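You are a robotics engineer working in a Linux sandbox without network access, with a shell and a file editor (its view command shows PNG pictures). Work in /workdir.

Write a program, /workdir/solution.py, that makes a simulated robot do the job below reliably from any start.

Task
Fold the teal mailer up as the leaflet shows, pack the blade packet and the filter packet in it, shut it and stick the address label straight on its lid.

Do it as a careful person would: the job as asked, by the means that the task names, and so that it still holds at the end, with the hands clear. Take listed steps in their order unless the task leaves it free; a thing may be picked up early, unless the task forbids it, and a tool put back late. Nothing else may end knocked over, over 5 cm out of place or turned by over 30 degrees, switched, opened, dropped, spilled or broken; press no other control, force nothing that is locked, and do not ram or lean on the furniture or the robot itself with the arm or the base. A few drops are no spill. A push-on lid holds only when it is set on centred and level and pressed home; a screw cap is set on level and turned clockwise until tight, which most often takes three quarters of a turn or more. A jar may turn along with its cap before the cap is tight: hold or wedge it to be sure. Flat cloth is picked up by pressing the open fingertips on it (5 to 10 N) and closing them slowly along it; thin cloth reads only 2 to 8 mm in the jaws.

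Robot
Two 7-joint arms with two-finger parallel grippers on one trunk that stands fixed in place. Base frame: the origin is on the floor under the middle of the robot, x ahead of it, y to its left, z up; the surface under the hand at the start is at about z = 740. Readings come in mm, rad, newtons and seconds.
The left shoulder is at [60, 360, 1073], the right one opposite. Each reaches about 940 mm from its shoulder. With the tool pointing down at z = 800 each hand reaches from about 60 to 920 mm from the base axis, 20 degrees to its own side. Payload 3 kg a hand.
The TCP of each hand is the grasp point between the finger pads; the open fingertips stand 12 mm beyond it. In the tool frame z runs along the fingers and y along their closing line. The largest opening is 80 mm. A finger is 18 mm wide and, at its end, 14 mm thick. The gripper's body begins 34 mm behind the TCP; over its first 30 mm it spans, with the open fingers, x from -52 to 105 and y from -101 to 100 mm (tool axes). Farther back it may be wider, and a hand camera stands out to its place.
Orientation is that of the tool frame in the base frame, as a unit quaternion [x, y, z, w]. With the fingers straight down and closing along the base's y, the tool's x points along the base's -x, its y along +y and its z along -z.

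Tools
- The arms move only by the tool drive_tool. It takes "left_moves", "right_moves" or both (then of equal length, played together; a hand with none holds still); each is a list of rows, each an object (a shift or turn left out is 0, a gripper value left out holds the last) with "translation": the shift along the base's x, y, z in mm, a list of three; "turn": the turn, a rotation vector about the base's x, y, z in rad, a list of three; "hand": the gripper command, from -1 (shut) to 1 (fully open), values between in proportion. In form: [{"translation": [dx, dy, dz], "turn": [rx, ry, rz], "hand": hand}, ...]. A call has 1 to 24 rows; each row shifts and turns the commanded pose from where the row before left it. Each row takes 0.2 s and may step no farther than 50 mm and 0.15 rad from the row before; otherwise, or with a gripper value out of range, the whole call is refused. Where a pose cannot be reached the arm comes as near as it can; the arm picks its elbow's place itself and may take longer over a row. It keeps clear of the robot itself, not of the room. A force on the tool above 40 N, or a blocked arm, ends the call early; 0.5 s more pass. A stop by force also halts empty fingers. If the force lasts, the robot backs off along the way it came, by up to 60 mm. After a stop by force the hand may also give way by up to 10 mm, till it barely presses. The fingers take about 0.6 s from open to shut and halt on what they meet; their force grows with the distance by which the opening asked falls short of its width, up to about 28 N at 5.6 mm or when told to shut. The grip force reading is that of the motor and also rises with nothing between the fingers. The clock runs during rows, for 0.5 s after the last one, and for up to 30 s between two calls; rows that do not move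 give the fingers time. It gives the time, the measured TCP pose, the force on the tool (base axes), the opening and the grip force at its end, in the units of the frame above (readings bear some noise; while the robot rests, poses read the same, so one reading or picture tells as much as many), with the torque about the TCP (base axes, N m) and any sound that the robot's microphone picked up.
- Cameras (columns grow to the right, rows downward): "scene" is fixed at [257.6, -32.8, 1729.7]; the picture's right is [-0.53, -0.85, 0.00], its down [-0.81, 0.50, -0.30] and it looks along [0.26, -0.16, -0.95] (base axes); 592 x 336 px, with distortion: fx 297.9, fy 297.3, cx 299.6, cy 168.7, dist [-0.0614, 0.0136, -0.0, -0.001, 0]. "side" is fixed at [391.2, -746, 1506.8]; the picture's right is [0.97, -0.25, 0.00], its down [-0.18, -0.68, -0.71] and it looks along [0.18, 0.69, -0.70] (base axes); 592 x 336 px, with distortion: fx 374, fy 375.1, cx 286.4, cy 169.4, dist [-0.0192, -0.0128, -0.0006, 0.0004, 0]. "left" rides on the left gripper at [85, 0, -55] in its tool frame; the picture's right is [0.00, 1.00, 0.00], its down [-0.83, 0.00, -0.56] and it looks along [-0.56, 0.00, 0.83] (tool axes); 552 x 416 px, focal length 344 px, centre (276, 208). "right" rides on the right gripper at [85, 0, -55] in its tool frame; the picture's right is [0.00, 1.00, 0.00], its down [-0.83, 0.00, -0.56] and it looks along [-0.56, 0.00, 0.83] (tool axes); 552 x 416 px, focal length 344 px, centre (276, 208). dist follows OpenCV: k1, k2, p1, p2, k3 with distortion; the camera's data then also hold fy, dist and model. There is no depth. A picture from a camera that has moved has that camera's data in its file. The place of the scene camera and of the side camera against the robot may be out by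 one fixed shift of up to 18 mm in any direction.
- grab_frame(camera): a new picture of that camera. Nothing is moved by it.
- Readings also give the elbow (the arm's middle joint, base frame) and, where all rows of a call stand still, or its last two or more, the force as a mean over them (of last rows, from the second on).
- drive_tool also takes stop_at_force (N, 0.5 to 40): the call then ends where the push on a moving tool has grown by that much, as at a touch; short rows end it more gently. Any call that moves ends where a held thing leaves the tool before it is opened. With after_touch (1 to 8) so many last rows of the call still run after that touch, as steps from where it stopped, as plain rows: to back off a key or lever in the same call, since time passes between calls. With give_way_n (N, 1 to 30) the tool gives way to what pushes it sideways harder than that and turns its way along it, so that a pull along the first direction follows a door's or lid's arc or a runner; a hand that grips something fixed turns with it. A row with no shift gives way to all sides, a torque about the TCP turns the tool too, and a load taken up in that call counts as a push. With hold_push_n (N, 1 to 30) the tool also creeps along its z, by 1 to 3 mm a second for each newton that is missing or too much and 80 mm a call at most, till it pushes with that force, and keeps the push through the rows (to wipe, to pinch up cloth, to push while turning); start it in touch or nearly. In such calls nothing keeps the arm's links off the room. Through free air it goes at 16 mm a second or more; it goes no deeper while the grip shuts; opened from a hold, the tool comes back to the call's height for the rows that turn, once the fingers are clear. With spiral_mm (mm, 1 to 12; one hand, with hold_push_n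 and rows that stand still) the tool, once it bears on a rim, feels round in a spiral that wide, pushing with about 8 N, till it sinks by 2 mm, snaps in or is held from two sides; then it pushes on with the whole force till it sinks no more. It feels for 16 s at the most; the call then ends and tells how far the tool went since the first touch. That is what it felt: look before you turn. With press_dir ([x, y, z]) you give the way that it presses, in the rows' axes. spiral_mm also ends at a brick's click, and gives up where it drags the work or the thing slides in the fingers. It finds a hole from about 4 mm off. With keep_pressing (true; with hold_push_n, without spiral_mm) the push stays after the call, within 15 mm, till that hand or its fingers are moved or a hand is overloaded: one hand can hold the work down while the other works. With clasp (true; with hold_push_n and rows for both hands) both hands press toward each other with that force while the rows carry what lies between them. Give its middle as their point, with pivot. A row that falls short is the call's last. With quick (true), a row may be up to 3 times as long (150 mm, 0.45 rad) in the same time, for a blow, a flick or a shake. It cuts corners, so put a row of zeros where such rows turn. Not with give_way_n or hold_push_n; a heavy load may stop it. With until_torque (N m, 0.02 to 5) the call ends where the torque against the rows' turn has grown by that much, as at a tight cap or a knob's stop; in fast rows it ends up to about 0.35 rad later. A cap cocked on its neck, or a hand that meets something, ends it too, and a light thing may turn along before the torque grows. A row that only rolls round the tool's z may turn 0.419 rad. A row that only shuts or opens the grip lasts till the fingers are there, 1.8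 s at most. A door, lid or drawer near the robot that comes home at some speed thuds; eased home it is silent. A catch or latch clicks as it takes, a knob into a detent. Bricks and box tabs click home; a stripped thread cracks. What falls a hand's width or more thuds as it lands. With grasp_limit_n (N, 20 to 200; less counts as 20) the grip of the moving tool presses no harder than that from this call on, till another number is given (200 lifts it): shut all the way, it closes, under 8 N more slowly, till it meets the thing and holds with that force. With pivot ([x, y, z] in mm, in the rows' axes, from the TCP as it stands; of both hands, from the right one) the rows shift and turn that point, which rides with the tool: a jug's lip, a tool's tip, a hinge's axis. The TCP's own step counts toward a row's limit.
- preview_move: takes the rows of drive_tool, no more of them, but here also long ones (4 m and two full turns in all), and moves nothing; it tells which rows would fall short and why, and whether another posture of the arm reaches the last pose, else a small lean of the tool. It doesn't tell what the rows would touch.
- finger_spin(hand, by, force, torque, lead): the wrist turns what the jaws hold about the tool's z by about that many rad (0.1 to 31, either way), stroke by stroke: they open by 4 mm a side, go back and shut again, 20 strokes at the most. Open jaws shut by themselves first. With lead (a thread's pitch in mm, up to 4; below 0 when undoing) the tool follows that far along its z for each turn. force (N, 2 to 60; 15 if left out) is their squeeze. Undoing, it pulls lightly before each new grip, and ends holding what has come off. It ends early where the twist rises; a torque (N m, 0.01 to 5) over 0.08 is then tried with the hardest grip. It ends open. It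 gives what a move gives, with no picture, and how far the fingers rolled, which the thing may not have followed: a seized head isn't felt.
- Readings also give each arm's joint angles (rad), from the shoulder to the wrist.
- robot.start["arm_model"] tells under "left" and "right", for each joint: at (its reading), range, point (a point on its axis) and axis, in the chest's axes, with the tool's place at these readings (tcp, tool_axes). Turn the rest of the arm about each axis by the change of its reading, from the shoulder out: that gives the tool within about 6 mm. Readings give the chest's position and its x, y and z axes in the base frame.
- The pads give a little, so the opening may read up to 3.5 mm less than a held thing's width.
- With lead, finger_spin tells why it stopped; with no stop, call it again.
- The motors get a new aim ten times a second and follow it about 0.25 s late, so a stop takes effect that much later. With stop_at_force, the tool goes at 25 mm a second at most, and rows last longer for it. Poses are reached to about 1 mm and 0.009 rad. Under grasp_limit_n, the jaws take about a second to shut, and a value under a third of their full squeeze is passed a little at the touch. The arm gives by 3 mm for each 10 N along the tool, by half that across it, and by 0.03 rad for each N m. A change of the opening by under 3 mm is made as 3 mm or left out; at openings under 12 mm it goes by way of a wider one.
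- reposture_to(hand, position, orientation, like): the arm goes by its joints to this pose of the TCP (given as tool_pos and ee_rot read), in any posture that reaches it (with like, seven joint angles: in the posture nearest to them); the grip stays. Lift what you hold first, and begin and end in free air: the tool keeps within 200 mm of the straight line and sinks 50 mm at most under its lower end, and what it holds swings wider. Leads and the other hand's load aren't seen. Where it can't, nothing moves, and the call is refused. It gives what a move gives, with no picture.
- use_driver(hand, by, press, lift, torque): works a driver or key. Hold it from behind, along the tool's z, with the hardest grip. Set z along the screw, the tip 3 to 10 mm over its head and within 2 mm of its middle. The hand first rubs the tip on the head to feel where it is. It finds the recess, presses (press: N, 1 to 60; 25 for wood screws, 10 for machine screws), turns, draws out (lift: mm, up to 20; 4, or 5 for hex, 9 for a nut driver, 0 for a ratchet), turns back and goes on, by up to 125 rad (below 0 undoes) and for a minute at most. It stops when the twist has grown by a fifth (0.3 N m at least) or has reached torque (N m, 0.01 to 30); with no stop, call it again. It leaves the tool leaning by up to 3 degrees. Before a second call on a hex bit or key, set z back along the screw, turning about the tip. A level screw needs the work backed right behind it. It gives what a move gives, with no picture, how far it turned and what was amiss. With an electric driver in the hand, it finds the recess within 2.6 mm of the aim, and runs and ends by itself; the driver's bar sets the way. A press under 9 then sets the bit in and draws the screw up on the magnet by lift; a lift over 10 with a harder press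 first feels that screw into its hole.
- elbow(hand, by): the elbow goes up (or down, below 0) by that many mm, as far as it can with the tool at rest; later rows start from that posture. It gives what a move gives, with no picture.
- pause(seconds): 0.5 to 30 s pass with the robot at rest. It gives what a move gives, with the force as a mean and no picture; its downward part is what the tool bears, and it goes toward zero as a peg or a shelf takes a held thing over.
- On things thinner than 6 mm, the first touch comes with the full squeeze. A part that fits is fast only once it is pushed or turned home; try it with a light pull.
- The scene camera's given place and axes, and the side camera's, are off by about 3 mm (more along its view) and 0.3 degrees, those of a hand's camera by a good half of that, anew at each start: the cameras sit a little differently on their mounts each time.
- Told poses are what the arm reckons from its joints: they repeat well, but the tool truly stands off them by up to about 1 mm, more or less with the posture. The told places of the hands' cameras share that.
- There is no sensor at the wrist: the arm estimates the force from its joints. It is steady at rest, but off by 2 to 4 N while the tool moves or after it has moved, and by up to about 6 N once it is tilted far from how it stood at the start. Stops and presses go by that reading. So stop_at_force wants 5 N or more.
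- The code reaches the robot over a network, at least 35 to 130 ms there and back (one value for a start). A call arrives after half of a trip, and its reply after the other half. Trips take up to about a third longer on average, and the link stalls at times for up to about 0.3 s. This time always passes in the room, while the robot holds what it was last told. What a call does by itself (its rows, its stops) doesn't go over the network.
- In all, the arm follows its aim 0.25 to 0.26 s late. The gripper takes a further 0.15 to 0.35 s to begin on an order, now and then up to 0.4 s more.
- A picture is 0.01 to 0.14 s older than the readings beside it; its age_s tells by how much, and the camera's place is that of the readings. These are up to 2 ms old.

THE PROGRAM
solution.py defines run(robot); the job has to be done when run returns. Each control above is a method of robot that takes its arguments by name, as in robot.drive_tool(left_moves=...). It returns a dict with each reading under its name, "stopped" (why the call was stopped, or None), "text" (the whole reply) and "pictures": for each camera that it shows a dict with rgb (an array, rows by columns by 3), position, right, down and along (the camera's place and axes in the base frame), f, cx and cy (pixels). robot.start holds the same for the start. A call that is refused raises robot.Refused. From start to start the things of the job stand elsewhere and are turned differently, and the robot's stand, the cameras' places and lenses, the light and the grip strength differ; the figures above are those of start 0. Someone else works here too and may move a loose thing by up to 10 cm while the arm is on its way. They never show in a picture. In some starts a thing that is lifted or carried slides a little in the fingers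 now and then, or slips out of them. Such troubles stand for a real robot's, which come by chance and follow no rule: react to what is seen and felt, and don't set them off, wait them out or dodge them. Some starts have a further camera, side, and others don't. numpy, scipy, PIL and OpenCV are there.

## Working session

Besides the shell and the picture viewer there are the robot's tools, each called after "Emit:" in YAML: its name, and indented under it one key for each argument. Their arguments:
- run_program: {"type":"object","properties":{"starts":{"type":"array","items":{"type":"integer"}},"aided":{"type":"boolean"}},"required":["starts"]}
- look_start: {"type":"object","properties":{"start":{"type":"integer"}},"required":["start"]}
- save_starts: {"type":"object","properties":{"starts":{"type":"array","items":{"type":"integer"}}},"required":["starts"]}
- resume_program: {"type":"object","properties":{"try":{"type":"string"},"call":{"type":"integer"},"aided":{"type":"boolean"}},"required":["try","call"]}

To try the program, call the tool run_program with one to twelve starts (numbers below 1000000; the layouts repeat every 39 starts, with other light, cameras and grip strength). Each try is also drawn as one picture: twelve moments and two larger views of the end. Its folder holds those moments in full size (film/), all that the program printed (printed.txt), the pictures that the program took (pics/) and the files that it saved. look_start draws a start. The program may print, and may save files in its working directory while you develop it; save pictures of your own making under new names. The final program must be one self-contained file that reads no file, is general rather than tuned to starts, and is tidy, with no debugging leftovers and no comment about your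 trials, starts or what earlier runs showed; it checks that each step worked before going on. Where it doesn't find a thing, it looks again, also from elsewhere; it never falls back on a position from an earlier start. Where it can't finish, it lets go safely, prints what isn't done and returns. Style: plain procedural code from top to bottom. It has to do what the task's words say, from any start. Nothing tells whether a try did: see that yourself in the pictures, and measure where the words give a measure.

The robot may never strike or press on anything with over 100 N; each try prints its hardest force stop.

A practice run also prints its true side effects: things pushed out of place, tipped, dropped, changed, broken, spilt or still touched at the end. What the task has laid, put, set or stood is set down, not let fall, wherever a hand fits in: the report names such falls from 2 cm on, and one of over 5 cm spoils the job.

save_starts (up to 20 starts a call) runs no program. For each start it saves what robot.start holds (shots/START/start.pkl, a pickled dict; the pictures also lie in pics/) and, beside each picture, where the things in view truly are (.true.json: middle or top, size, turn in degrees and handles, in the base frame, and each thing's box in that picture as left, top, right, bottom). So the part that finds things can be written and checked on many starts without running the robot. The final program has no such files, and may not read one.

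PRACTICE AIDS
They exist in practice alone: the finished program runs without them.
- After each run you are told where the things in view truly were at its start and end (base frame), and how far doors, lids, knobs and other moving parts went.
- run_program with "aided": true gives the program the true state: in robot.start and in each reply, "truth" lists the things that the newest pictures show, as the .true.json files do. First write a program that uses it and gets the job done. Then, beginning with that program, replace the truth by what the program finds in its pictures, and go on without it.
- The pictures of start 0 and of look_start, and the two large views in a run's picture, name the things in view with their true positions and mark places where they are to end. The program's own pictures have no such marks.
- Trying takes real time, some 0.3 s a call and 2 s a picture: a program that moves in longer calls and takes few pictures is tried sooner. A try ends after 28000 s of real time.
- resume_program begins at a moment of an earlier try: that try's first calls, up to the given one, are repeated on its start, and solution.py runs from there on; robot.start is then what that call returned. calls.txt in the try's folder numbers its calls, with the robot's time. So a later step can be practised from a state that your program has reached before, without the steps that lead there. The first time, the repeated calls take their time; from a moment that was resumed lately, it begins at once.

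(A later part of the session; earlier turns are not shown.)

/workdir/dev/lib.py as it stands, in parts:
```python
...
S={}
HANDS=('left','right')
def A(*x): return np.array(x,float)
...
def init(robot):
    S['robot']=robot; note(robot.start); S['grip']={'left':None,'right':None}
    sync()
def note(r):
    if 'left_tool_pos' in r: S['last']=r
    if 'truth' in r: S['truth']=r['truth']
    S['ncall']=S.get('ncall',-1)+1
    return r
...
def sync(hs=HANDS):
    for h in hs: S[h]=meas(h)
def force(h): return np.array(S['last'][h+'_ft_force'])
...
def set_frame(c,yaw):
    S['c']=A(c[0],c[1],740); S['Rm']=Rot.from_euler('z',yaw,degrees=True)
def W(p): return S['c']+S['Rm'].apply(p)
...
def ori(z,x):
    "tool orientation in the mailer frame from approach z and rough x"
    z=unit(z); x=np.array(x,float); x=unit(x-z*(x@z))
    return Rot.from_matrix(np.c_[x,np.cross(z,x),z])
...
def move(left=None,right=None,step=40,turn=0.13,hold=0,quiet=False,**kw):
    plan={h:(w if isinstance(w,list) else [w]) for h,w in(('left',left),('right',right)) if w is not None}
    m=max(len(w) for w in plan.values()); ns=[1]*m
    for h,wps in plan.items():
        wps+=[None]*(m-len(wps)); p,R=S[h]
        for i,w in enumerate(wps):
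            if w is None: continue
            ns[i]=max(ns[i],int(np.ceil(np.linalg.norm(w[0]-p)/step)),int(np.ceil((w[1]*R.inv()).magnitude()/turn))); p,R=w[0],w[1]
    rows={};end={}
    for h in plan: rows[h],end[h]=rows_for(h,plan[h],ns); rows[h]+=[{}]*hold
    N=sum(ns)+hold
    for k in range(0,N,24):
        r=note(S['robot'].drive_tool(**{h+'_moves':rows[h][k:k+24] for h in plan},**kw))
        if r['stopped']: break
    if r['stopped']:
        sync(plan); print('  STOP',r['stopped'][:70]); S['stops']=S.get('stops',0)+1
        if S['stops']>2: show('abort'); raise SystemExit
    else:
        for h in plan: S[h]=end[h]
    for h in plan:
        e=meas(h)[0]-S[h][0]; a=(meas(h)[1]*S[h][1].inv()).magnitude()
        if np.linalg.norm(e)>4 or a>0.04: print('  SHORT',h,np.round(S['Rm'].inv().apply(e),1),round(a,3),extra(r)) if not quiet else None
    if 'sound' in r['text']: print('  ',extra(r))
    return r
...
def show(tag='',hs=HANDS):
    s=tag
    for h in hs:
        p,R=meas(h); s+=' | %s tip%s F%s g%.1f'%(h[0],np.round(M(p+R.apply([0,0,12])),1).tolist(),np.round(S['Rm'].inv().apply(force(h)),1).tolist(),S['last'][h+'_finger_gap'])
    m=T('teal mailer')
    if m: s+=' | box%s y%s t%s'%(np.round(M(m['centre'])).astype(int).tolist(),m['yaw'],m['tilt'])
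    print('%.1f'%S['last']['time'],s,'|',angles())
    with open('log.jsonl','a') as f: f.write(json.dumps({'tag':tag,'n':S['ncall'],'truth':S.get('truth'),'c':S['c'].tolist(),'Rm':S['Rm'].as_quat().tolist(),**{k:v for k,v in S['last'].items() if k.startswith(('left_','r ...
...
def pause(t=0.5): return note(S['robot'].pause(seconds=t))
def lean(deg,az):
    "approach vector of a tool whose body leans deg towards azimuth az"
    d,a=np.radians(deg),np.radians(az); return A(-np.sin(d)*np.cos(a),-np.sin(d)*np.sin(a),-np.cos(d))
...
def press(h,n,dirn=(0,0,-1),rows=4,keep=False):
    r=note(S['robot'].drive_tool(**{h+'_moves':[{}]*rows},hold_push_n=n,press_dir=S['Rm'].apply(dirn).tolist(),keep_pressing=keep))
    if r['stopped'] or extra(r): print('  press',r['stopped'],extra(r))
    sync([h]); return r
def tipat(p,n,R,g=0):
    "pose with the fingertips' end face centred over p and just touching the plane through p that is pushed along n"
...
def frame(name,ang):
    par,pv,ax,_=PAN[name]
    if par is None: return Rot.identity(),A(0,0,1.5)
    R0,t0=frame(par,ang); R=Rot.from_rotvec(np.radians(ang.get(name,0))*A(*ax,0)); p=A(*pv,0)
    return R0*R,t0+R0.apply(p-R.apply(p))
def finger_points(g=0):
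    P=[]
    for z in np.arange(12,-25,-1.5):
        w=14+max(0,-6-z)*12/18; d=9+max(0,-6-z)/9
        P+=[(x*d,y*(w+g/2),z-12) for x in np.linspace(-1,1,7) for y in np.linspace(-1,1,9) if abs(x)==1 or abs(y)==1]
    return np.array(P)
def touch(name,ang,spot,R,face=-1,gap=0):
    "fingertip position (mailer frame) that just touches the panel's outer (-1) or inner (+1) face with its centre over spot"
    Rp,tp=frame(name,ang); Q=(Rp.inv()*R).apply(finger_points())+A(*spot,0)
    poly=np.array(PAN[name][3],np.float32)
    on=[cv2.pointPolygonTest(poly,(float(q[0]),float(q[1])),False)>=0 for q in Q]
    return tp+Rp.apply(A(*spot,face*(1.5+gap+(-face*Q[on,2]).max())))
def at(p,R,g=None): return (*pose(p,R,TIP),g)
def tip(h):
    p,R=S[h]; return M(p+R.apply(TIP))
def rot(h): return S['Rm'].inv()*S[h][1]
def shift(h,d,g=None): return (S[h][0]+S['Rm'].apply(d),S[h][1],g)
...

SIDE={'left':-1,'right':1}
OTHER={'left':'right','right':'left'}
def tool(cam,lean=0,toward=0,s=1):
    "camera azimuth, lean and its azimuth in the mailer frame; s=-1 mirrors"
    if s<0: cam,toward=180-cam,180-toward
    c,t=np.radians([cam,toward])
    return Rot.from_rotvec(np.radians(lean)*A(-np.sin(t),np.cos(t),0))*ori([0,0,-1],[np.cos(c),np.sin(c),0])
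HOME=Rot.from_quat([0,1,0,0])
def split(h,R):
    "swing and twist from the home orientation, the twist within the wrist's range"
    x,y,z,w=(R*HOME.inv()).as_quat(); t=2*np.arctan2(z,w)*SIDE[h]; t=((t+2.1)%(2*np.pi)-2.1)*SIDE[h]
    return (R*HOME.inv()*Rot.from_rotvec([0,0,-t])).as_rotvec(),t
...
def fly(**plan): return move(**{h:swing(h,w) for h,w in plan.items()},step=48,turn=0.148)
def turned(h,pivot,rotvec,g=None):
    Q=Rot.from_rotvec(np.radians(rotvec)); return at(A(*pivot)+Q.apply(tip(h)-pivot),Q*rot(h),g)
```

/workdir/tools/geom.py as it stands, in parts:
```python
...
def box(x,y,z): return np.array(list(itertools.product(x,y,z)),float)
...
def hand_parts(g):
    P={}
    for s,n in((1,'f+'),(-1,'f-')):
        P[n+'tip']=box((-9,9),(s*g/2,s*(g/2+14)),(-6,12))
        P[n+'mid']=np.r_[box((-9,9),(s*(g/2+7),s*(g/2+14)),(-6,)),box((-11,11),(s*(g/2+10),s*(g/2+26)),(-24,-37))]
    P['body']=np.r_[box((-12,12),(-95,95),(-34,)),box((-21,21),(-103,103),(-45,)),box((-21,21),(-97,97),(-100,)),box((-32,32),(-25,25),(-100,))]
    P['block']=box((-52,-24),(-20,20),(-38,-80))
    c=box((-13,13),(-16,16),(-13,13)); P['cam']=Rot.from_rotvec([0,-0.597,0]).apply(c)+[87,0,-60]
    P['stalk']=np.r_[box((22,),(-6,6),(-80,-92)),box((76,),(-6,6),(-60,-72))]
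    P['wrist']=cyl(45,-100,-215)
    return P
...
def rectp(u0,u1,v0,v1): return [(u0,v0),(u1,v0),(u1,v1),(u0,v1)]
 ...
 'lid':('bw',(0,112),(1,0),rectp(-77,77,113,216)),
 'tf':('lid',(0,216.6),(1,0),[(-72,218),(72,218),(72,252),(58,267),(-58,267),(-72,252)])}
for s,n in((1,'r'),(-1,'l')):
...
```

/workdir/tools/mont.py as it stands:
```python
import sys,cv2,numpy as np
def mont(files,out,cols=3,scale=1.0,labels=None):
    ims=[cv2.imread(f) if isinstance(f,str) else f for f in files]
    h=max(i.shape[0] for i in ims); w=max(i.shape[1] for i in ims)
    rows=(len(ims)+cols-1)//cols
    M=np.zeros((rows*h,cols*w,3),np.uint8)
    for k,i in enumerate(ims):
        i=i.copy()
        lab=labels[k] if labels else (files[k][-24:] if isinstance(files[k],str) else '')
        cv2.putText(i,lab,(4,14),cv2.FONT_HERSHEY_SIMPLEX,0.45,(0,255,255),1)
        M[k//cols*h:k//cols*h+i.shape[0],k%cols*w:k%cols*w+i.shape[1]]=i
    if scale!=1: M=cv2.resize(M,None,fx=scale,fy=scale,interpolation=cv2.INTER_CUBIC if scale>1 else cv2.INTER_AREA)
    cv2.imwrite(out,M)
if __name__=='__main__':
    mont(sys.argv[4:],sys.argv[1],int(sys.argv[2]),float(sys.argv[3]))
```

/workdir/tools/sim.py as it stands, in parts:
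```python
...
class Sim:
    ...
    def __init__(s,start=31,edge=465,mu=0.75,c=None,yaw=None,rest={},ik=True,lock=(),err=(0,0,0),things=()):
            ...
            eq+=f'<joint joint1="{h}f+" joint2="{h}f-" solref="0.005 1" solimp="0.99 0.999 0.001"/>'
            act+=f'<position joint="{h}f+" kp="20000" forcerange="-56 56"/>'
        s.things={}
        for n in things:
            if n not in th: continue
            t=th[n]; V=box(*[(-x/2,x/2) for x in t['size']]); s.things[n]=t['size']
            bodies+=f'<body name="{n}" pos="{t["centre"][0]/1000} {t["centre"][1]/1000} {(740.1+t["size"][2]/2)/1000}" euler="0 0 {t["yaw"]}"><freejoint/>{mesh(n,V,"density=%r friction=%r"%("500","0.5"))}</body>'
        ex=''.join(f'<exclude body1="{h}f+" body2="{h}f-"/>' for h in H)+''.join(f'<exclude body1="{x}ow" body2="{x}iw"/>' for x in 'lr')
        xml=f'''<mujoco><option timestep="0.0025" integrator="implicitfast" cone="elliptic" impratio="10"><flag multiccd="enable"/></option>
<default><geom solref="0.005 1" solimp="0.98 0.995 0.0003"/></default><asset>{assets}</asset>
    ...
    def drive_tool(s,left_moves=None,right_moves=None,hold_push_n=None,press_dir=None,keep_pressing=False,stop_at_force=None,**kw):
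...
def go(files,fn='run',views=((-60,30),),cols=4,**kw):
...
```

```bash
cd /workdir
python3 - <<'E'
s=open('dev/lib.py').read()
s=s.replace("SIDE={'left':-1,'right':1}\nOTHER","OUT={'left':-1,'right':1}\ndef side(h): return OUT[h]*(1 if S['Rm'].apply([1,0,0])[1]<0 else -1)\ndef yaw(): return S['Rm'].as_euler('zyx',degrees=True)[0]\nOTHER")
s=s.replace("*SIDE[h]","*OUT[h]")
open('dev/lib.py','w').write(s)
E
cat > dev/ops.py <<'E'
def slide(n=5,**plan):
    move(**plan,step=5,turn=0.05,hold_push_n=n,press_dir=[0,0,-1],quiet=True); sync(plan)
def pn(h,k): return 'lr'[side(h)>0]+k
def point(name,ang,spot,off=0):
    R,t=frame(name,ang); return t+R.apply(A(*spot,off))
def to_edge(c,yw):
    e=1 if yw<0 else -1
    R={h:ori([0,0,-1],[-side(h),0,0]) for h in HANDS}
    corner={h:A(side(h)*143.5,69*e,0) for h in HANDS}
    off={h:A(side(h)*6,6*e,0) for h in HANDS}
    fly(**{h:at(corner[h]+off[h]+A(0,0,120),R[h],0) for h in HANDS})
    move(**{h:at(corner[h]+off[h]+A(0,0,2.5),R[h],0) for h in HANDS},step=20)
    r=note(S['robot'].drive_tool(left_moves=[{}]*5,right_moves=[{}]*5,hold_push_n=5,press_dir=[0,0,-1])); sync(); show('.down')
    def here(h): return at(A(*corner[h][:2],tip(h)[2]),R[h])
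    slide(**{h:here(h) for h in HANDS}); show('.in')
    c0,y0=S['c'][:2].copy(),yaw(); way={h:[] for h in HANDS}
    for k in np.linspace(0,1,5)[1:]:
        set_frame(c0+k*(A(*c)-c0),y0+k*(yw-y0))
        for h in HANDS: way[h].append(here(h))
    slide(**way); show('pushed')
    move(**{h:[shift(h,off[h]*0.4+A(0,0,5)),shift(h,A(0,0,100))] for h in HANDS})
def hold_card(h,p,R,g,n=24):
    low=R.apply(finger_points(g))[:,2].min(); z=3-low
    fly(**{h:at(A(*p,z+90),R,g)}); move(**{h:at(A(*p,z+22),R)},step=25); move(**{h:at(A(*p,z+2),R)},step=4); press(h,n,rows=6,keep=True)
def sweep(h,name,st,spot,R,a,b,step=12,hold=2):
    move(**{h:[at(touch(name,{**st,name:t},spot,R),R) for t in np.linspace(a,b,int(abs(a-b)/9)+2)]},step=step,hold=hold); show('%s %d'%(name,b))
def fold_at_edge(name):
    e,crease,tipv,top,back=(-1,-54,-112,137,82) if name=='fw' else (1,216.6,268,176,70)
    Rh=ori(lean(42,-90*e),[0,e,0]); Rf=ori(lean(44,90*e),[0,-e,0]); u=32*side('left')
    fly(left=at(A(u,tipv+e*23,90),Rf,0))
    hold_card('right',(12*side('right'),crease-e*back),Rh,80); show('held')
    move(left=[at(A(u,tipv+e*23,-18),Rf),at(A(u,tipv-e*9,-20),Rf)],step=15)
    spot=(u,tipv-e*12)
    def sw(a,b): move(left=[at(touch(name,{name:t},spot,Rf),Rf) for t in np.linspace(a,b,int(abs(a-b)/8)+2)],step=10,hold=2); show('%s %d'%(name,b))
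    sw(0,60); sw(60,top); pause(16); sw(top,top*0.55)
    move(left=[shift('left',[0,25*e,10]),shift('left',[40*side('left'),40*e,120])],right=[shift('right',[0,0,30]),shift('right',[0,0,120])]); show('up')
def let_go(h,g=40):
    move(**{h:shift(h,[0,0,0],g)},hold=3); move(**{h:shift(h,-rot(h).apply([0,0,80]))})
def park(h): fly(**{h:(A(380,-OUT[h]*420,1080),HOME,None)})
def turn_round(h,name,c,yw):
    park(OTHER[h]); s=side(h); R=tool(180,0,0,s)
    p=A(-s*50,-60,30) if name=='fw' else A(-s*40,212,24)
    fly(**{h:at(p+A(0,0,90),R,44)}); move(**{h:at(p,R)},step=20); move(**{h:at(p,R,0)},hold=4); show('pinched',[h])
    up=A(0,0,180); move(**{h:at(p+up,R)},step=20); show('lifted',[h])
    mid=A(0,45,0); m0,y0=W(mid),yaw(); set_frame(c,yw); m1=W(mid); y1=y0+((yw-y0)*OUT[h])%360*OUT[h]; way=[]
    for k in np.linspace(0,1,13)[1:]:
        y=y0+k*(y1-y0); set_frame(m0+k*(m1-m0)-Rot.from_euler('z',y,degrees=True).apply(mid),y); way.append(at(p+up,R))
    move(**{h:way},step=25,turn=0.1,hold=3); show('turned',[h])
    move(**{h:at(p,R)},step=15,hold=2); show('set',[h]); let_go(h); show('free',[h])
def pinch_tuck(h,u,lean=20):
    s=side(h); R=tool(0,lean,0,s); p=A(s*u,212,24)
    fly(**{h:at(p-R.apply([0,0,90]),R,44)}); move(**{h:at(p,R)},step=20)
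    move(**{h:at(p+A(0,3,0),R,0)},hold=4); show('.pinched',[h])
def wing(h):
    s=side(h); o=OTHER[h]; n=pn(h,'lw'); Rh=tool(180,46,0,s)
    fly(**{h:at(A(s*190,150,140),tool(180,30,0,s),0)})
    pinch_tuck(o,20); flat=turned(o,(0,216.6,1.5),(15,0,0))
    move(**{o:shift(o,[0,0,45]),h:at(A(s*160,184,60),Rh)},step=15); show('lift')
    move(**{h:[at(A(s*150,184,10),Rh),at(A(s*111,184,10),Rh)]},step=12)
    move(**{o:flat},step=5); press(o,10,keep=True); show('down')
    sweep(h,n,{},(s*114,182),Rh,40,100); sweep(h,n,{},(s*114,182),Rh,100,156); pause(12); sweep(h,n,{},(s*114,182),Rh,156,90)
    move(**{h:[shift(h,[s*20,0,10]),shift(h,[s*50,0,100])]}); show('up')
def back_wall():
    pinch_tuck('left',5,10)
    hold_card('right',(25*side('right'),-24),tool(-90),70); show('held')
    p0,R0=tip('left')-A(0,216.6,1.5),rot('left')
    def grip(t,lam,turn):
        Q=Rot.from_rotvec([np.radians(turn),0,0]); return at(point('lid',{'bw':t,'lid':lam-t},(0,216.6))+Q.apply(p0),Q*R0)
    low=lambda t:-np.degrees(np.arcsin(58*np.sin(np.radians(t))/104.6))
    move(left=[grip(t,t,t*0.6) for t in(15,30,45)],step=15,hold=2); show('lift')
    move(left=[grip(t,l,max(l,0)*0.6) for t,l in((35,28),(22,13),(8,-1),(6,low(6)))],step=12,hold=2); show('low')
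    move(left=[grip(t,low(t),0) for t in(12,20,30,45)],step=4,hold=2); show('tent')
    move(left=[grip(t,l,0) for t,l in((60,-24),(80,-20),(100,-10),(120,0),(136,6))],step=8,hold=2); show('over'); pause(15)
    move(left=[grip(t,l,0) for t,l in((120,6),(100,5),(80,4))],step=10,hold=2); show('back')
    let_go('left'); move(right=shift('right',[0,0,110]),step=25); show('free')
E
cat > /tmp/t.py <<'E'
import sys; sys.path.insert(0,'/workdir/tools')
from sim import *
def f(G,rb):
    G['init'](rb); G['refit'](); G['turn_round']('right','fw',(465+238,-60),90); G['refit'](); G['fold_at_edge']('tf')
go(['dev/lib.py','dev/ops.py'],fn=f,c=(554,-56),yaw=-91,rest={'fw':80},views=((-170,25),))
E
python3 /tmp/t.py
```

```text
8.1 pinched | r tip[-50.0, -59.9, 30.1] F[0.0, 0.5, 0.6] g2.7 | box[0, -6, 2] y-91.0 t0 | fw=90
        Rf+/fw:28 Rf-/fw:28 !right_lim=(0.04, 'j7')
10.4 lifted | r tip[-50.0, -60.0, 209.9] F[-0.0, -0.0, -0.5] g2.7 | box[0, -10, 160] y-91.0 t22 | fw=68
        Rf+/fw:28 Rf-/fw:28 
19.2 turned | r tip[-50.0, -60.0, 209.9] F[-0.0, -0.0, -0.4] g2.7 | box[-2, -10, 159] y90.0 t23 | fw=68
        Rf+/fw:28 Rf-/fw:28 
22.5 set | r tip[-50.1, -60.0, 30.2] F[-0.8, -0.2, 1.0] g2.7 | box[0, -6, 2] y90.1 t0 | fw=90
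        Rf+/fw:28 Rf-/fw:28 
24.7 free | r tip[-50.0, -60.0, 110.0] F[-0.0, -0.0, -0.0] g40.0 | box[0, -2, 2] y89.6 t0 | fw=80
        Rf+/fw:10 Rf-/fw:11 
39.9 held | l tip[32.0, 291.0, 90.0] F[0.0, 0.0, 0.0] g0.0 | r tip[-12.0, 146.6, 8.9] F[-0.0, -0.0, 24.0] g80.0 | box[0, 0, 2] y89.6 t0 | fw=80
        Rf+/lid:12 Rf-/lid:12 !left_lim=(0.05, 'j4')
45.5 tf 60 | l tip[32.0, 245.6, 29.6] F[0.1, 2.2, -4.9] g0.0 | r tip[-12.0, 146.2, 9.2] F[-0.1, -2.1, 23.9] g80.0 | box[-1, -2, 2] y89.4 t0 | fw=80 tf=55
        Lf+mid/tf:5 Lf+/tf:3 Lf-mid/tf:5 Lf-/tf:2 Rf+/lid:13 Rf-/lid:12 
49.6 tf 176 | l tip[32.0, 178.4, 12.5] F[-0.1, 3.5, 5.6] g0.0 | r tip[-12.0, 146.3, 8.9] F[0.0, -1.5, 24.0] g80.0 | box[-1, -2, 2] y89.3 t0 | fw=80 tf=174
        Lf+/tf:4 Lf-/tf:3 Rf+/lid:13 Rf-/lid:12 
53.3 tf 96 | l tip[32.0, 219.1, 41.5] F[-0.0, -0.0, -0.0] g0.0 | r tip[-12.0, 146.5, 8.9] F[0.0, -0.6, 24.0] g80.0 | box[-1, -2, 2] y89.3 t0 | fw=80 tf=106
        Lf+/tf:3 Lf-/tf:3 Rf+/lid:12 Rf-/lid:12 
  SHORT right [ 0.   0.  -4.4] 0.001 []
54.6 up | l tip[72.0, 259.1, 161.5] F[-0.0, -0.0, -0.0] g0.0 | r tip[-12.0, 146.6, 124.5] F[0.0, -0.0, -0.0] g80.0 | box[-1, -2, 2] y89.3 t0 | fw=80 tf=106
        Rf+/lid:4 Rf-/lid:4 
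calls 22 time 55 cpu 12
```

```bash
cd /workdir; cat > /tmp/t.py <<'E'
import sys; sys.path.insert(0,'/workdir/tools')
from sim import *
def f(G,rb):
    G['init'](rb); G['refit'](); G['wing']('left'); G['let_go']('right'); G['show']('free'); G['refit'](); G['wing']('right'); G['let_go']('left'); G['refit']();G['back_wall']()
go(['dev/lib.py','dev/ops.py'],fn=f,c=(703,-60),yaw=90,rest={'fw':80,'tf':105},views=((100,25),),cols=5)
E
python3 /tmp/t.py
```

```text
10.1 .pinched | r tip[-20.0, 215.0, 24.1] F[0.2, -0.2, 0.7] g0.6 | box[3, -2, 3] y90.4 t0 | fw=80 tf=91
        Rf+/tf:54 Rf-/tf:55 
12.0 lift | l tip[160.0, 184.0, 60.0] F[0.0, -0.0, 0.0] g0.0 | r tip[-20.0, 215.0, 68.9] F[0.0, 0.0, -0.4] g0.5 | box[7, -1, 19] y90.0 t9 | fw=80 tf=84
        Rf+/tf:49 Rf-/tf:50 
18.1 down | l tip[112.4, 183.9, 10.5] F[8.0, -0.7, 2.7] g0.0 | r tip[-21.6, 209.1, 23.7] F[-9.0, -1.1, 9.7] g2.7 | box[3, -2, 2] y89.9 t0 | fw=80 rlw=38 tf=105
        Lbody/rbe:12 Lf+mid/rlw:62 Lf+/rlw:24 Lf-mid/rlw:37 Lf-/rlw:50 Rf+/tf:61 Rf-/tf:56 
  STOP 40 N on right
18.8 rlw 100 | l tip[113.0, 182.2, 16.1] F[1.9, 0.3, -1.4] g0.0 | r tip[-20.3, 209.0, 22.8] F[-1.6, -1.4, 5.7] g0.4 | box[4, -3, 4] y89.7 t1 | fw=80 rlw=40 tf=106
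        Lf+/rlw:5 Lf-/rlw:2 Rf+/tf:38 Rf-/tf:49 
21.9 rlw 156 | l tip[45.6, 180.6, 22.6] F[4.4, -7.7, 7.5] g0.0 | r tip[-20.9, 210.2, 21.6] F[-4.6, 5.3, -1.2] g2.3 | box[7, -1, 2] y90.8 t0 | fw=80 rlw=157 tf=105
        Lf+mid/rlw:20 Lf+mid/tf:19 Lf+/rlw:15 Lf-mid/rlw:18 Lf-/rlw:35 Rf+/tf:57 Rf-/tf:57 
25.2 rlw 90 | l tip[84.4, 181.9, 38.8] F[0.2, -0.1, 0.0] g0.0 | r tip[-20.0, 209.2, 21.8] F[-0.2, -0.0, -0.2] g0.0 | box[6, -3, 3] y90.1 t0 | fw=80 rlw=99 tf=106
        Lf+mid/tf:22 Lf+/rlw:5 Lf-/rlw:5 Rf+/tf:50 Rf-/tf:48 
26.5 up | l tip[134.4, 181.9, 138.7] F[-0.0, 0.0, -0.0] g0.0 | r tip[-20.0, 209.2, 21.8] F[0.1, -0.1, -0.1] g0.6 | box[7, -3, 2] y89.7 t0 | fw=80 rlw=94 tf=105
        Rf+/tf:46 Rf-/tf:45 
28.7 free | l tip[134.4, 181.9, 138.7] F[-0.0, 0.0, -0.0] g0.0 | r tip[-47.3, 189.7, 94.4] F[0.0, 0.0, -0.0] g40.0 | box[7, -2, 2] y89.8 t0 | fw=80 rlw=95 tf=105
        Rf+/tf:12 Rf-/tf:21 
43.9 .pinched | l tip[19.6, 215.1, 24.7] F[-0.1, 0.8, 2.6] g2.2 | box[2, -1, 2] y90.9 t1 | fw=80 rlw=94 tf=91
        Lf+/tf:48 Lf-/tf:51 
45.8 lift | l tip[19.7, 215.0, 69.2] F[0.0, -0.0, -0.4] g1.1 | r tip[-158.4, 184.2, 58.1] F[-0.0, -0.0, 0.0] g0.0 | box[-9, -1, 30] y89.8 t9 | fw=80 rlw=94 tf=86
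        Lf+/tf:47 Lf-/tf:50 
  SHORT left [-1.8 -0.1  3.7] 0.016 []
  press 40 N on left []
51.6 down | l tip[20.4, 208.3, 26.0] F[2.1, -1.5, 3.1] g1.0 | r tip[-109.8, 184.3, 7.9] F[-2.2, 0.4, -0.9] g0.0 | box[-4, -2, 7] y90.4 t1 | fw=80 llw=35 rlw=94 tf=105
        Lf+/tf:56 Lf-/tf:56 Rbody/lbe:20 Rf+mid/llw:10 Rf-mid/llw:6 
  STOP 40 N on left
52.9 llw 100 | l tip[20.4, 208.2, 26.6] F[2.0, -2.3, 6.3] g1.6 | r tip[-101.1, 182.3, 28.3] F[-2.4, -0.3, -1.7] g0.0 | box[3, -3, 34] y91.9 t10 | fw=80 llw=36 rlw=94 tf=111
        Lf+/tf:59 Lf-/tf:48 Rf+mid/llw:4 Rf-mid/llw:8 Rf-/llw:11 
  STOP 40 N on left
53.8 abort | l tip[20.9, 207.9, 26.5] F[4.7, -3.5, 5.8] g0.0 | r tip[-90.7, 182.2, 33.5] F[-5.0, 0.8, -1.8] g0.0 | box[14, -3, 47] y93.7 t16 | fw=80 llw=28 rlw=94 tf=113
        Lf+/tf:48 Lf-/tf:62 Rbody/lbe:1 Rbody/llw:9 Rf-mid/llw:4 Rf-/llw:22 
calls 27 time 54 cpu 8
```

```bash
cd /workdir; python3 - <<'E'
s=open('tools/geom.py').read()
s=s.replace("np.r_[box((-9,9),(s*(g/2+7),s*(g/2+14)),(-6,)),","np.r_[box((-7,7),(s*(g/2+5),s*(g/2+6)),(6,)),box((-8.6,8.6),(s*(g/2+7),s*(g/2+13.6)),(-6,)),")
s=s.replace("box((-11,11),(s*(g/2+10),s*(g/2+26)),(-24,-37))]","box((-10.5,10.5),(s*(g/2+10),s*(g/2+26)),(-24,-37))]")
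s=s.replace("[(-72,218),(72,218),(72,252),(58,267),(-58,267),(-72,252)]","rectp(-72,72,218,267)")
open('tools/geom.py','w').write(s)
s=open('tools/sim.py').read()
s=s.replace('''<flag multiccd="enable"/>''','''<flag multiccd="enable"/>''')
open('tools/sim.py','w').write(s)
E
python3 -c "import mujoco; print(mujoco.__version__)"; python3 /tmp/t.py 2>&1 | head -24
```

```text
3.10.0
10.1 .pinched | r tip[-20.0, 215.0, 23.9] F[0.0, 0.0, -0.3] g2.7 | box[0, -2, 2] y90.0 t0 | fw=80 tf=90
        Rf+/tf:28 Rf-/tf:28 
12.0 lift | l tip[160.0, 184.0, 60.0] F[0.0, -0.0, 0.0] g0.0 | r tip[-20.0, 215.0, 68.9] F[0.0, -0.0, -0.4] g2.7 | box[0, 1, 12] y90.0 t10 | fw=80 tf=82
        Rf+/tf:28 Rf-/tf:28 
18.1 down | l tip[111.1, 184.0, 9.5] F[0.8, -0.1, -2.5] g0.0 | r tip[-19.8, 209.3, 24.9] F[0.9, 0.2, 9.7] g2.7 | box[-1, -2, 11] y89.2 t3 | fw=80 rlw=26 tf=108
        Lf+mid/rlw:2 Lf-mid/rlw:1 Rf+/tf:30 Rf-/tf:28 
20.6 rlw 100 | l tip[77.6, 182.0, 38.8] F[3.4, 0.0, -1.6] g0.0 | r tip[-20.0, 209.3, 23.4] F[0.2, 0.5, 9.2] g2.7 | box[-2, -2, 6] y89.1 t2 | fw=80 rlw=100 tf=106
        Lf+mid/rlw:2 Lf+/rlw:5 Rf+/tf:29 Rf-/tf:27 
  STOP 40 N on left
22.6 rlw 156 | l tip[52.4, 179.7, 29.1] F[3.0, -2.9, 3.0] g0.0 | r tip[-20.6, 209.8, 21.2] F[-3.1, 3.0, 9.8] g2.7 | box[-2, -2, 2] y89.7 t0 | fw=80 rlw=133 tf=105
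        Lf+mid/tf:29 Lf+/rlw:3 Lf-/rlw:4 Rf+/tf:31 Rf-/tf:27 
  STOP 40 N on left
23.8 rlw 90 | l tip[51.9, 179.3, 28.5] F[3.2, -1.9, 3.4] g0.0 | r tip[-20.6, 209.8, 20.9] F[-3.1, 3.2, 9.8] g2.7 | box[-1, -2, 2] y89.8 t0 | fw=80 rlw=134 tf=105
        Lf+mid/tf:23 Lf+/rlw:2 Lf-/rlw:4 Rf+/tf:31 Rf-/tf:26 
25.1 up | l tip[101.3, 179.6, 127.9] F[-0.0, -0.0, -0.0] g0.0 | r tip[-20.3, 209.6, 20.5] F[-1.7, 1.9, 9.8] g2.7 | box[-1, -2, 2] y89.9 t0 | fw=80 rlw=82 tf=105
        Lf+mid/tf:2 Lf+/rlw:3 Lf-/rlw:2 Rf+/tf:31 Rf-/tf:26 
  SHORT right [-0.2 -0.  -6.1] 0.003 []
  SHORT right [-0.2 -0.  -6.1] 0.003 []
27.5 free | l tip[101.3, 179.6, 127.9] F[-0.0, -0.0, -0.0] g0.0 | r tip[-47.4, 189.6, 91.3] F[0.0, 0.0, -0.0] g40.0 | box[-1, -2, 2] y89.9 t0 | fw=80 rlw=82 tf=105
        Rf+/tf:30 Rf-/tf:26 
  SHORT right [-0.2 -0.  -6.1] 0.003 []
42.7 .pinched | l tip[19.4, 215.4, 23.3] F[-0.0, -0.0, -0.3] g2.7 | box[0, -1, 2] y89.8 t0 | fw=80 rlw=82 tf=91
        Lf+/tf:28 Lf-/tf:28 
  SHORT right [-0.2 -0.  -6.1] 0.003 []
```

View /workdir/out/sim.png

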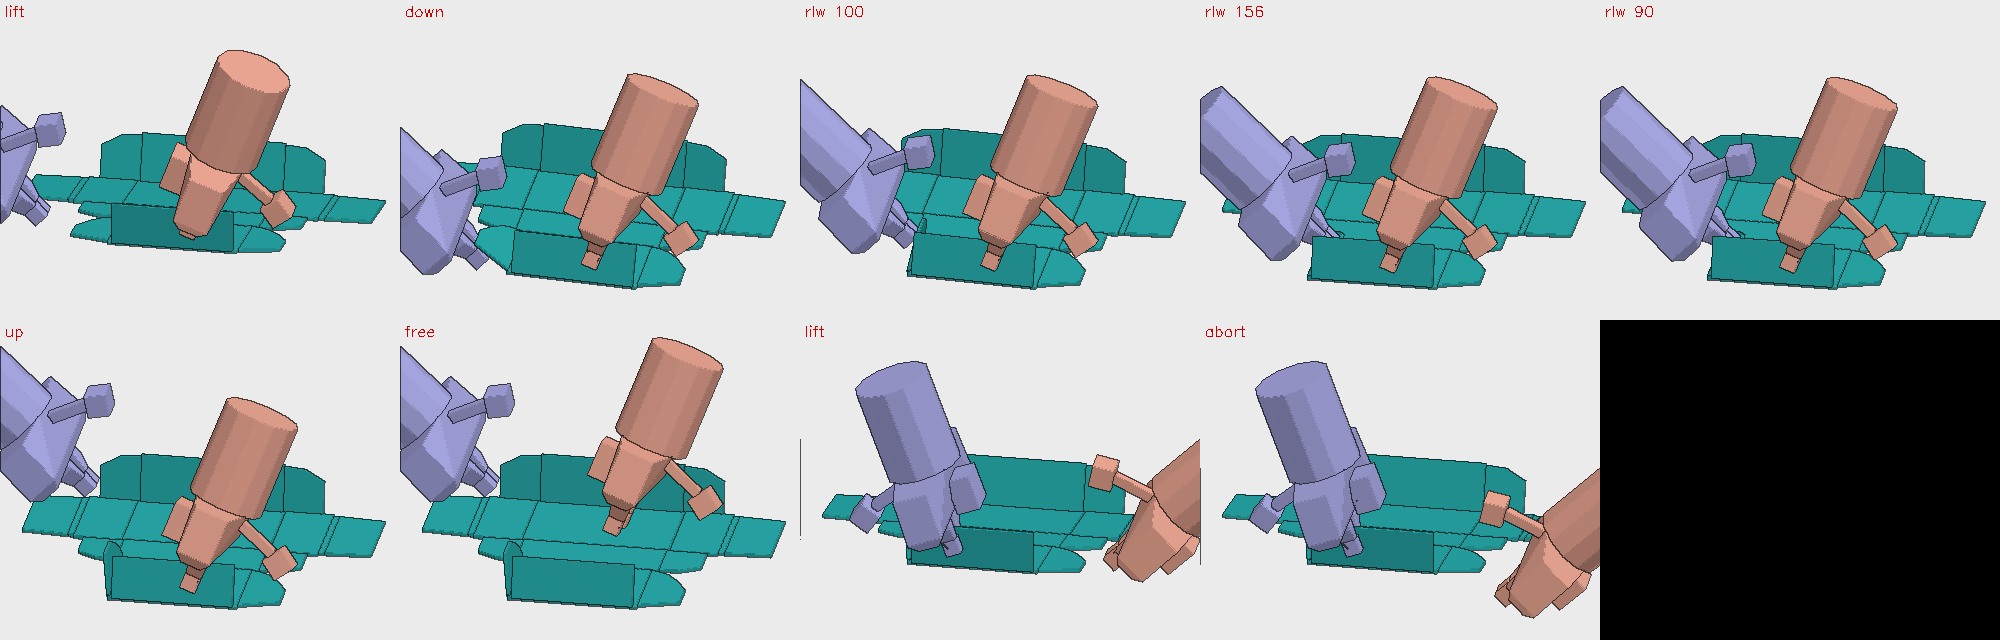

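```bash
cd /workdir; python3 - <<'E'
s=open('dev/lib.py').read()
s=s.replace("""    else:
        for h in plan: S[h]=end[h]
""","""    else:
        for h in plan:
            S[h]=end[h]
            if h in S['pressed'] and np.linalg.norm(force(h))<6 and not kw.get('hold_push_n'): S['pressed'].discard(h); sync([h])
""")
s=s.replace("S['robot']=robot;","S['robot']=robot; S['pressed']=set();")
s=s.replace("    sync([h]); return r\ndef tipat","    sync([h]); S['pressed'].add(h); return r\ndef tipat")
open('dev/lib.py','w').write(s)
s=open('dev/ops.py').read()
s=s.replace("quiet=True); sync(plan)","quiet=True); sync(plan); S['pressed']|=set(plan)")
i=s.index('def pinch_tuck'); j=s.index('def back_wall')
s=s[:i]+'''def about_u(d): return Rot.from_rotvec([np.radians(d),0,0])
def pinch_tuck(h,u,lean=20,tf=104):
    s=side(h); R=about_u(tf-90)*tool(0,lean,0,s); p=point('tf',{'tf':tf},(s*u,240))
    fly(**{h:at(p-R.apply([0,0,90]),R,44)}); move(**{h:at(p,R)},step=20)
    move(**{h:at(p,R,0)},hold=4); show('.pinched',[h])
def wing(h):
    s=side(h); o=OTHER[h]; n=pn(h,'lw'); Rh=tool(180,46,0,s)
    fly(**{h:at(A(s*190,150,140),tool(180,30,0,s),0)})
    pinch_tuck(o,20); flat=turned(o,(0,216.6,1.5),(8,0,0))
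    move(**{o:shift(o,[0,0,45]),h:at(A(s*160,180,60),Rh)},step=15); show('lift')
    move(**{h:[at(A(s*150,180,10),Rh),at(A(s*111,180,10),Rh)]},step=12)
    move(**{o:flat},step=5); press(o,14,keep=True); show('down')
    def way(a,b): return [at(touch(n,{n:t},(s*114,np.interp(t,[40,90],[180,166])),Rh),Rh) for t in np.linspace(a,b,int(abs(a-b)/9)+2)]
    move(**{h:way(45,100)},step=12); show('100'); move(**{h:way(100,156)},step=12); show('156'); pause(12); move(**{h:way(156,90)},step=15)
    move(**{h:[shift(h,[s*20,0,10]),shift(h,[s*50,0,100])]}); show('up')
'''+s[j:]
s=s.replace("pinch_tuck('left',5,10)\n","pinch_tuck('left',5,10,90)\n")
open('dev/ops.py','w').write(s)
E
python3 /tmp/t.py 2>&1
```

```text
10.1 .pinched | r tip[-20.0, 210.9, 24.2] F[-0.0, -0.0, 0.0] g2.7 | box[0, 0, 2] y90.0 t0 | fw=80 tf=104
        Rf+/tf:28 Rf-/tf:28 
12.0 lift | l tip[160.0, 180.0, 60.0] F[0.0, -0.0, 0.0] g0.0 | r tip[-20.0, 210.9, 69.2] F[0.0, -0.1, -0.3] g2.7 | box[0, 3, 11] y90.0 t10 | fw=80 tf=95
        Rf+/tf:28 Rf-/tf:28 
18.1 down | l tip[111.1, 180.0, 9.5] F[0.6, 0.1, -2.6] g0.0 | r tip[-19.5, 207.9, 23.6] F[2.9, 0.4, 13.3] g2.7 | box[-2, 0, 5] y89.1 t1 | fw=80 rlw=31 tf=114
        Lf+mid/rlw:2 Lf-mid/rlw:2 Rf+/tf:31 Rf-/tf:28 
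20.2 100 | l tip[77.5, 166.1, 38.9] F[2.8, 0.6, -0.7] g0.0 | r tip[-19.8, 207.8, 21.7] F[1.4, -0.0, 13.7] g2.7 | box[-4, -1, 2] y88.8 t0 | fw=80 rlw=99 tf=112
        Lf+/rlw:4 Rf+/tf:31 Rf-/tf:26 
22.3 156 | l tip[45.6, 166.3, 21.6] F[2.1, 1.3, 3.6] g0.0 | r tip[-20.1, 208.0, 20.9] F[-0.7, 0.8, 13.8] g2.7 | box[-3, -1, 2] y89.0 t0 | fw=80 rlw=154 tf=112
        Lf+/rlw:4 Lf-/rlw:1 Rf+/tf:31 Rf-/tf:25 
26.5 up | l tip[134.8, 166.0, 138.5] F[-0.0, 0.0, -0.0] g0.0 | r tip[-20.0, 208.2, 19.5] F[-0.2, 1.8, 13.8] g2.7 | box[-2, -1, 2] y89.4 t0 | fw=80 rlw=93 tf=113
        Lf+/rlw:4 Lf-/rlw:1 Rf+/tf:31 Rf-/tf:25 
  SHORT right [-0.5  0.4 -5.3] 0.009 []
28.9 free | l tip[134.8, 166.0, 138.5] F[-0.0, 0.0, -0.0] g0.0 | r tip[-47.2, 179.4, 86.6] F[0.0, 0.0, -0.0] g40.0 | box[-2, -3, 2] y89.5 t0 | fw=80 rlw=93 tf=105
        Rf+/tf:20 Rf-/lid:14 Rf-/tf:14 
44.1 .pinched | l tip[20.0, 210.9, 24.2] F[0.0, -0.1, -0.1] g2.7 | box[0, 0, 2] y89.5 t0 | fw=80 rlw=93 tf=104
        Lf+/tf:28 Lf-/tf:28 
46.0 lift | l tip[20.0, 210.9, 69.2] F[-0.0, -0.1, -0.3] g2.7 | r tip[-160.0, 180.0, 60.0] F[-0.0, -0.0, 0.0] g0.0 | box[0, 3, 11] y89.5 t10 | fw=80 rlw=93 tf=95
        Lf+/tf:28 Lf-/tf:28 
52.1 down | l tip[19.6, 208.0, 23.6] F[-2.5, 0.5, 13.3] g2.7 | r tip[-111.1, 180.0, 9.5] F[-0.6, 0.1, -2.6] g0.0 | box[2, 0, 5] y90.4 t1 | fw=80 llw=31 rlw=93 tf=113
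        Lf+/tf:28 Lf-/tf:31 Rf+mid/llw:2 Rf-mid/llw:2 
54.2 100 | l tip[19.9, 207.8, 21.6] F[-0.8, 0.0, 13.7] g2.7 | r tip[-77.5, 166.1, 38.9] F[-2.8, 0.7, -0.7] g0.0 | box[4, -1, 2] y90.7 t0 | fw=80 llw=99 rlw=93 tf=112
        Lf+/tf:26 Lf-/tf:31 Rf-/llw:5 
56.3 156 | l tip[20.2, 208.0, 20.9] F[1.3, 0.8, 13.8] g2.7 | r tip[-45.8, 166.1, 21.5] F[-3.4, 0.6, 2.9] g0.0 | box[4, -1, 2] y90.5 t0 | fw=80 llw=154 rlw=93 tf=112
        Lf+/tf:25 Lf-/tf:31 Rf+/llw:1 Rf-/llw:4 
60.5 up | l tip[20.1, 208.1, 19.5] F[0.3, 1.5, 13.8] g2.7 | r tip[-134.8, 166.0, 138.5] F[0.0, -0.0, -0.0] g0.0 | box[2, -1, 2] y90.0 t0 | fw=80 llw=93 rlw=93 tf=112
        Lf+/tf:25 Lf-/tf:31 Rf+/llw:1 Rf-/llw:4 
  SHORT left [ 0.5  0.4 -5.4] 0.01 []
67.2 .pinched | l tip[5.0, 216.6, 24.8] F[-0.0, 0.0, -0.3] g2.7 | box[0, 0, 2] y90.0 t0 | fw=80 llw=93 rlw=93 tf=90
        Lf+/lid:7 Lf+/tf:28 Lf-/tf:28 
80.9 held | l tip[5.0, 216.6, 24.8] F[-0.0, 0.0, -0.4] g2.7 | r tip[-25.0, -24.0, 2.9] F[-0.0, 0.0, 24.0] g70.0 | box[0, 0, 2] y90.0 t0 | fw=80 llw=93 rlw=93 tf=90
        Lf+/tf:28 Lf-/tf:28 Rf+/base:12 Rf-/base:12 
83.6 lift | l tip[5.0, 158.4, 136.9] F[-0.0, 0.2, -2.6] g2.7 | r tip[-25.0, -24.1, 2.9] F[-0.0, -0.4, 24.0] g70.0 | box[0, 0, 2] y90.0 t0 | bw=41 fw=80 llw=93 lid=6 rlw=93 tf=70
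        Lf+/tf:29 Lf-/tf:31 Rf+/base:12 Rf-/base:12 !arms=(-30.62, 'w6/w5')
87.1 low | l tip[5.0, 216.2, 25.0] F[0.1, 0.4, 0.6] g2.7 | r tip[-25.0, -24.2, 2.9] F[-0.0, -0.9, 24.0] g70.0 | box[0, 0, 1] y90.0 t0 | bw=4 fw=80 llw=93 lid=-5 rlw=93 tf=92
        Lf+/tf:28 Lf-/tf:31 Rf+/base:12 Rf-/base:12 !arms=(-29.5, 'w6/w5')
89.6 tent | l tip[5.2, 193.0, 24.6] F[1.0, 9.3, -1.5] g2.7 | r tip[-25.1, -24.7, 2.9] F[-0.5, -4.0, 24.0] g70.0 | box[0, -1, 2] y89.9 t0 | bw=42 fw=80 llw=93 lid=-64 rlw=93 tf=113
        Lf+/tf:28 Lf-/tf:40 Rf+/base:12 Rf-/base:12 !arms=(13.31, 'w6/w5')
93.1 over | l tip[5.7, 120.1, 76.5] F[3.4, 19.9, 1.9] g7.9 | r tip[-25.1, -25.6, 2.9] F[-0.4, -9.3, 24.0] g70.0 | box[0, -2, 1] y89.5 t0 | bw=118 fw=80 llw=93 lid=-117 rlw=93 tf=106
        Lf+/tf:24 Lf-/tf:44 Rblock/lid:13 Rf+/base:15 Rf-/base:16 !arms=(-47.71, 'w6/w5')
96.0 back | l tip[5.2, 168.6, 89.3] F[1.1, 0.8, -0.3] g2.7 | r tip[-25.1, -25.2, 2.9] F[-0.8, -6.8, 24.0] g70.0 | box[0, -2, 1] y89.7 t0 | bw=78 fw=80 llw=93 lid=-74 rlw=93 tf=86
        Lf+/tf:28 Lf-/tf:39 Rblock/lid:12 Rf+/base:13 Rf-/base:14 !arms=(-42.09, 'w6/w5')
99.9 free | l tip[18.9, 168.4, 168.1] F[-0.0, -0.0, -0.0] g40.0 | r tip[-25.0, -24.0, 108.5] F[-0.0, -0.0, -0.0] g70.0 | box[0, -2, 2] y89.6 t0 | bw=67 fw=80 llw=93 lid=-72 rlw=93 tf=105
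        Lf+/tf:28 Lf-/tf:28 Rf+/base:12 Rf-/base:12 !arms=(-4.29, 'w6/w5')
calls 49 time 100 cpu 17
```

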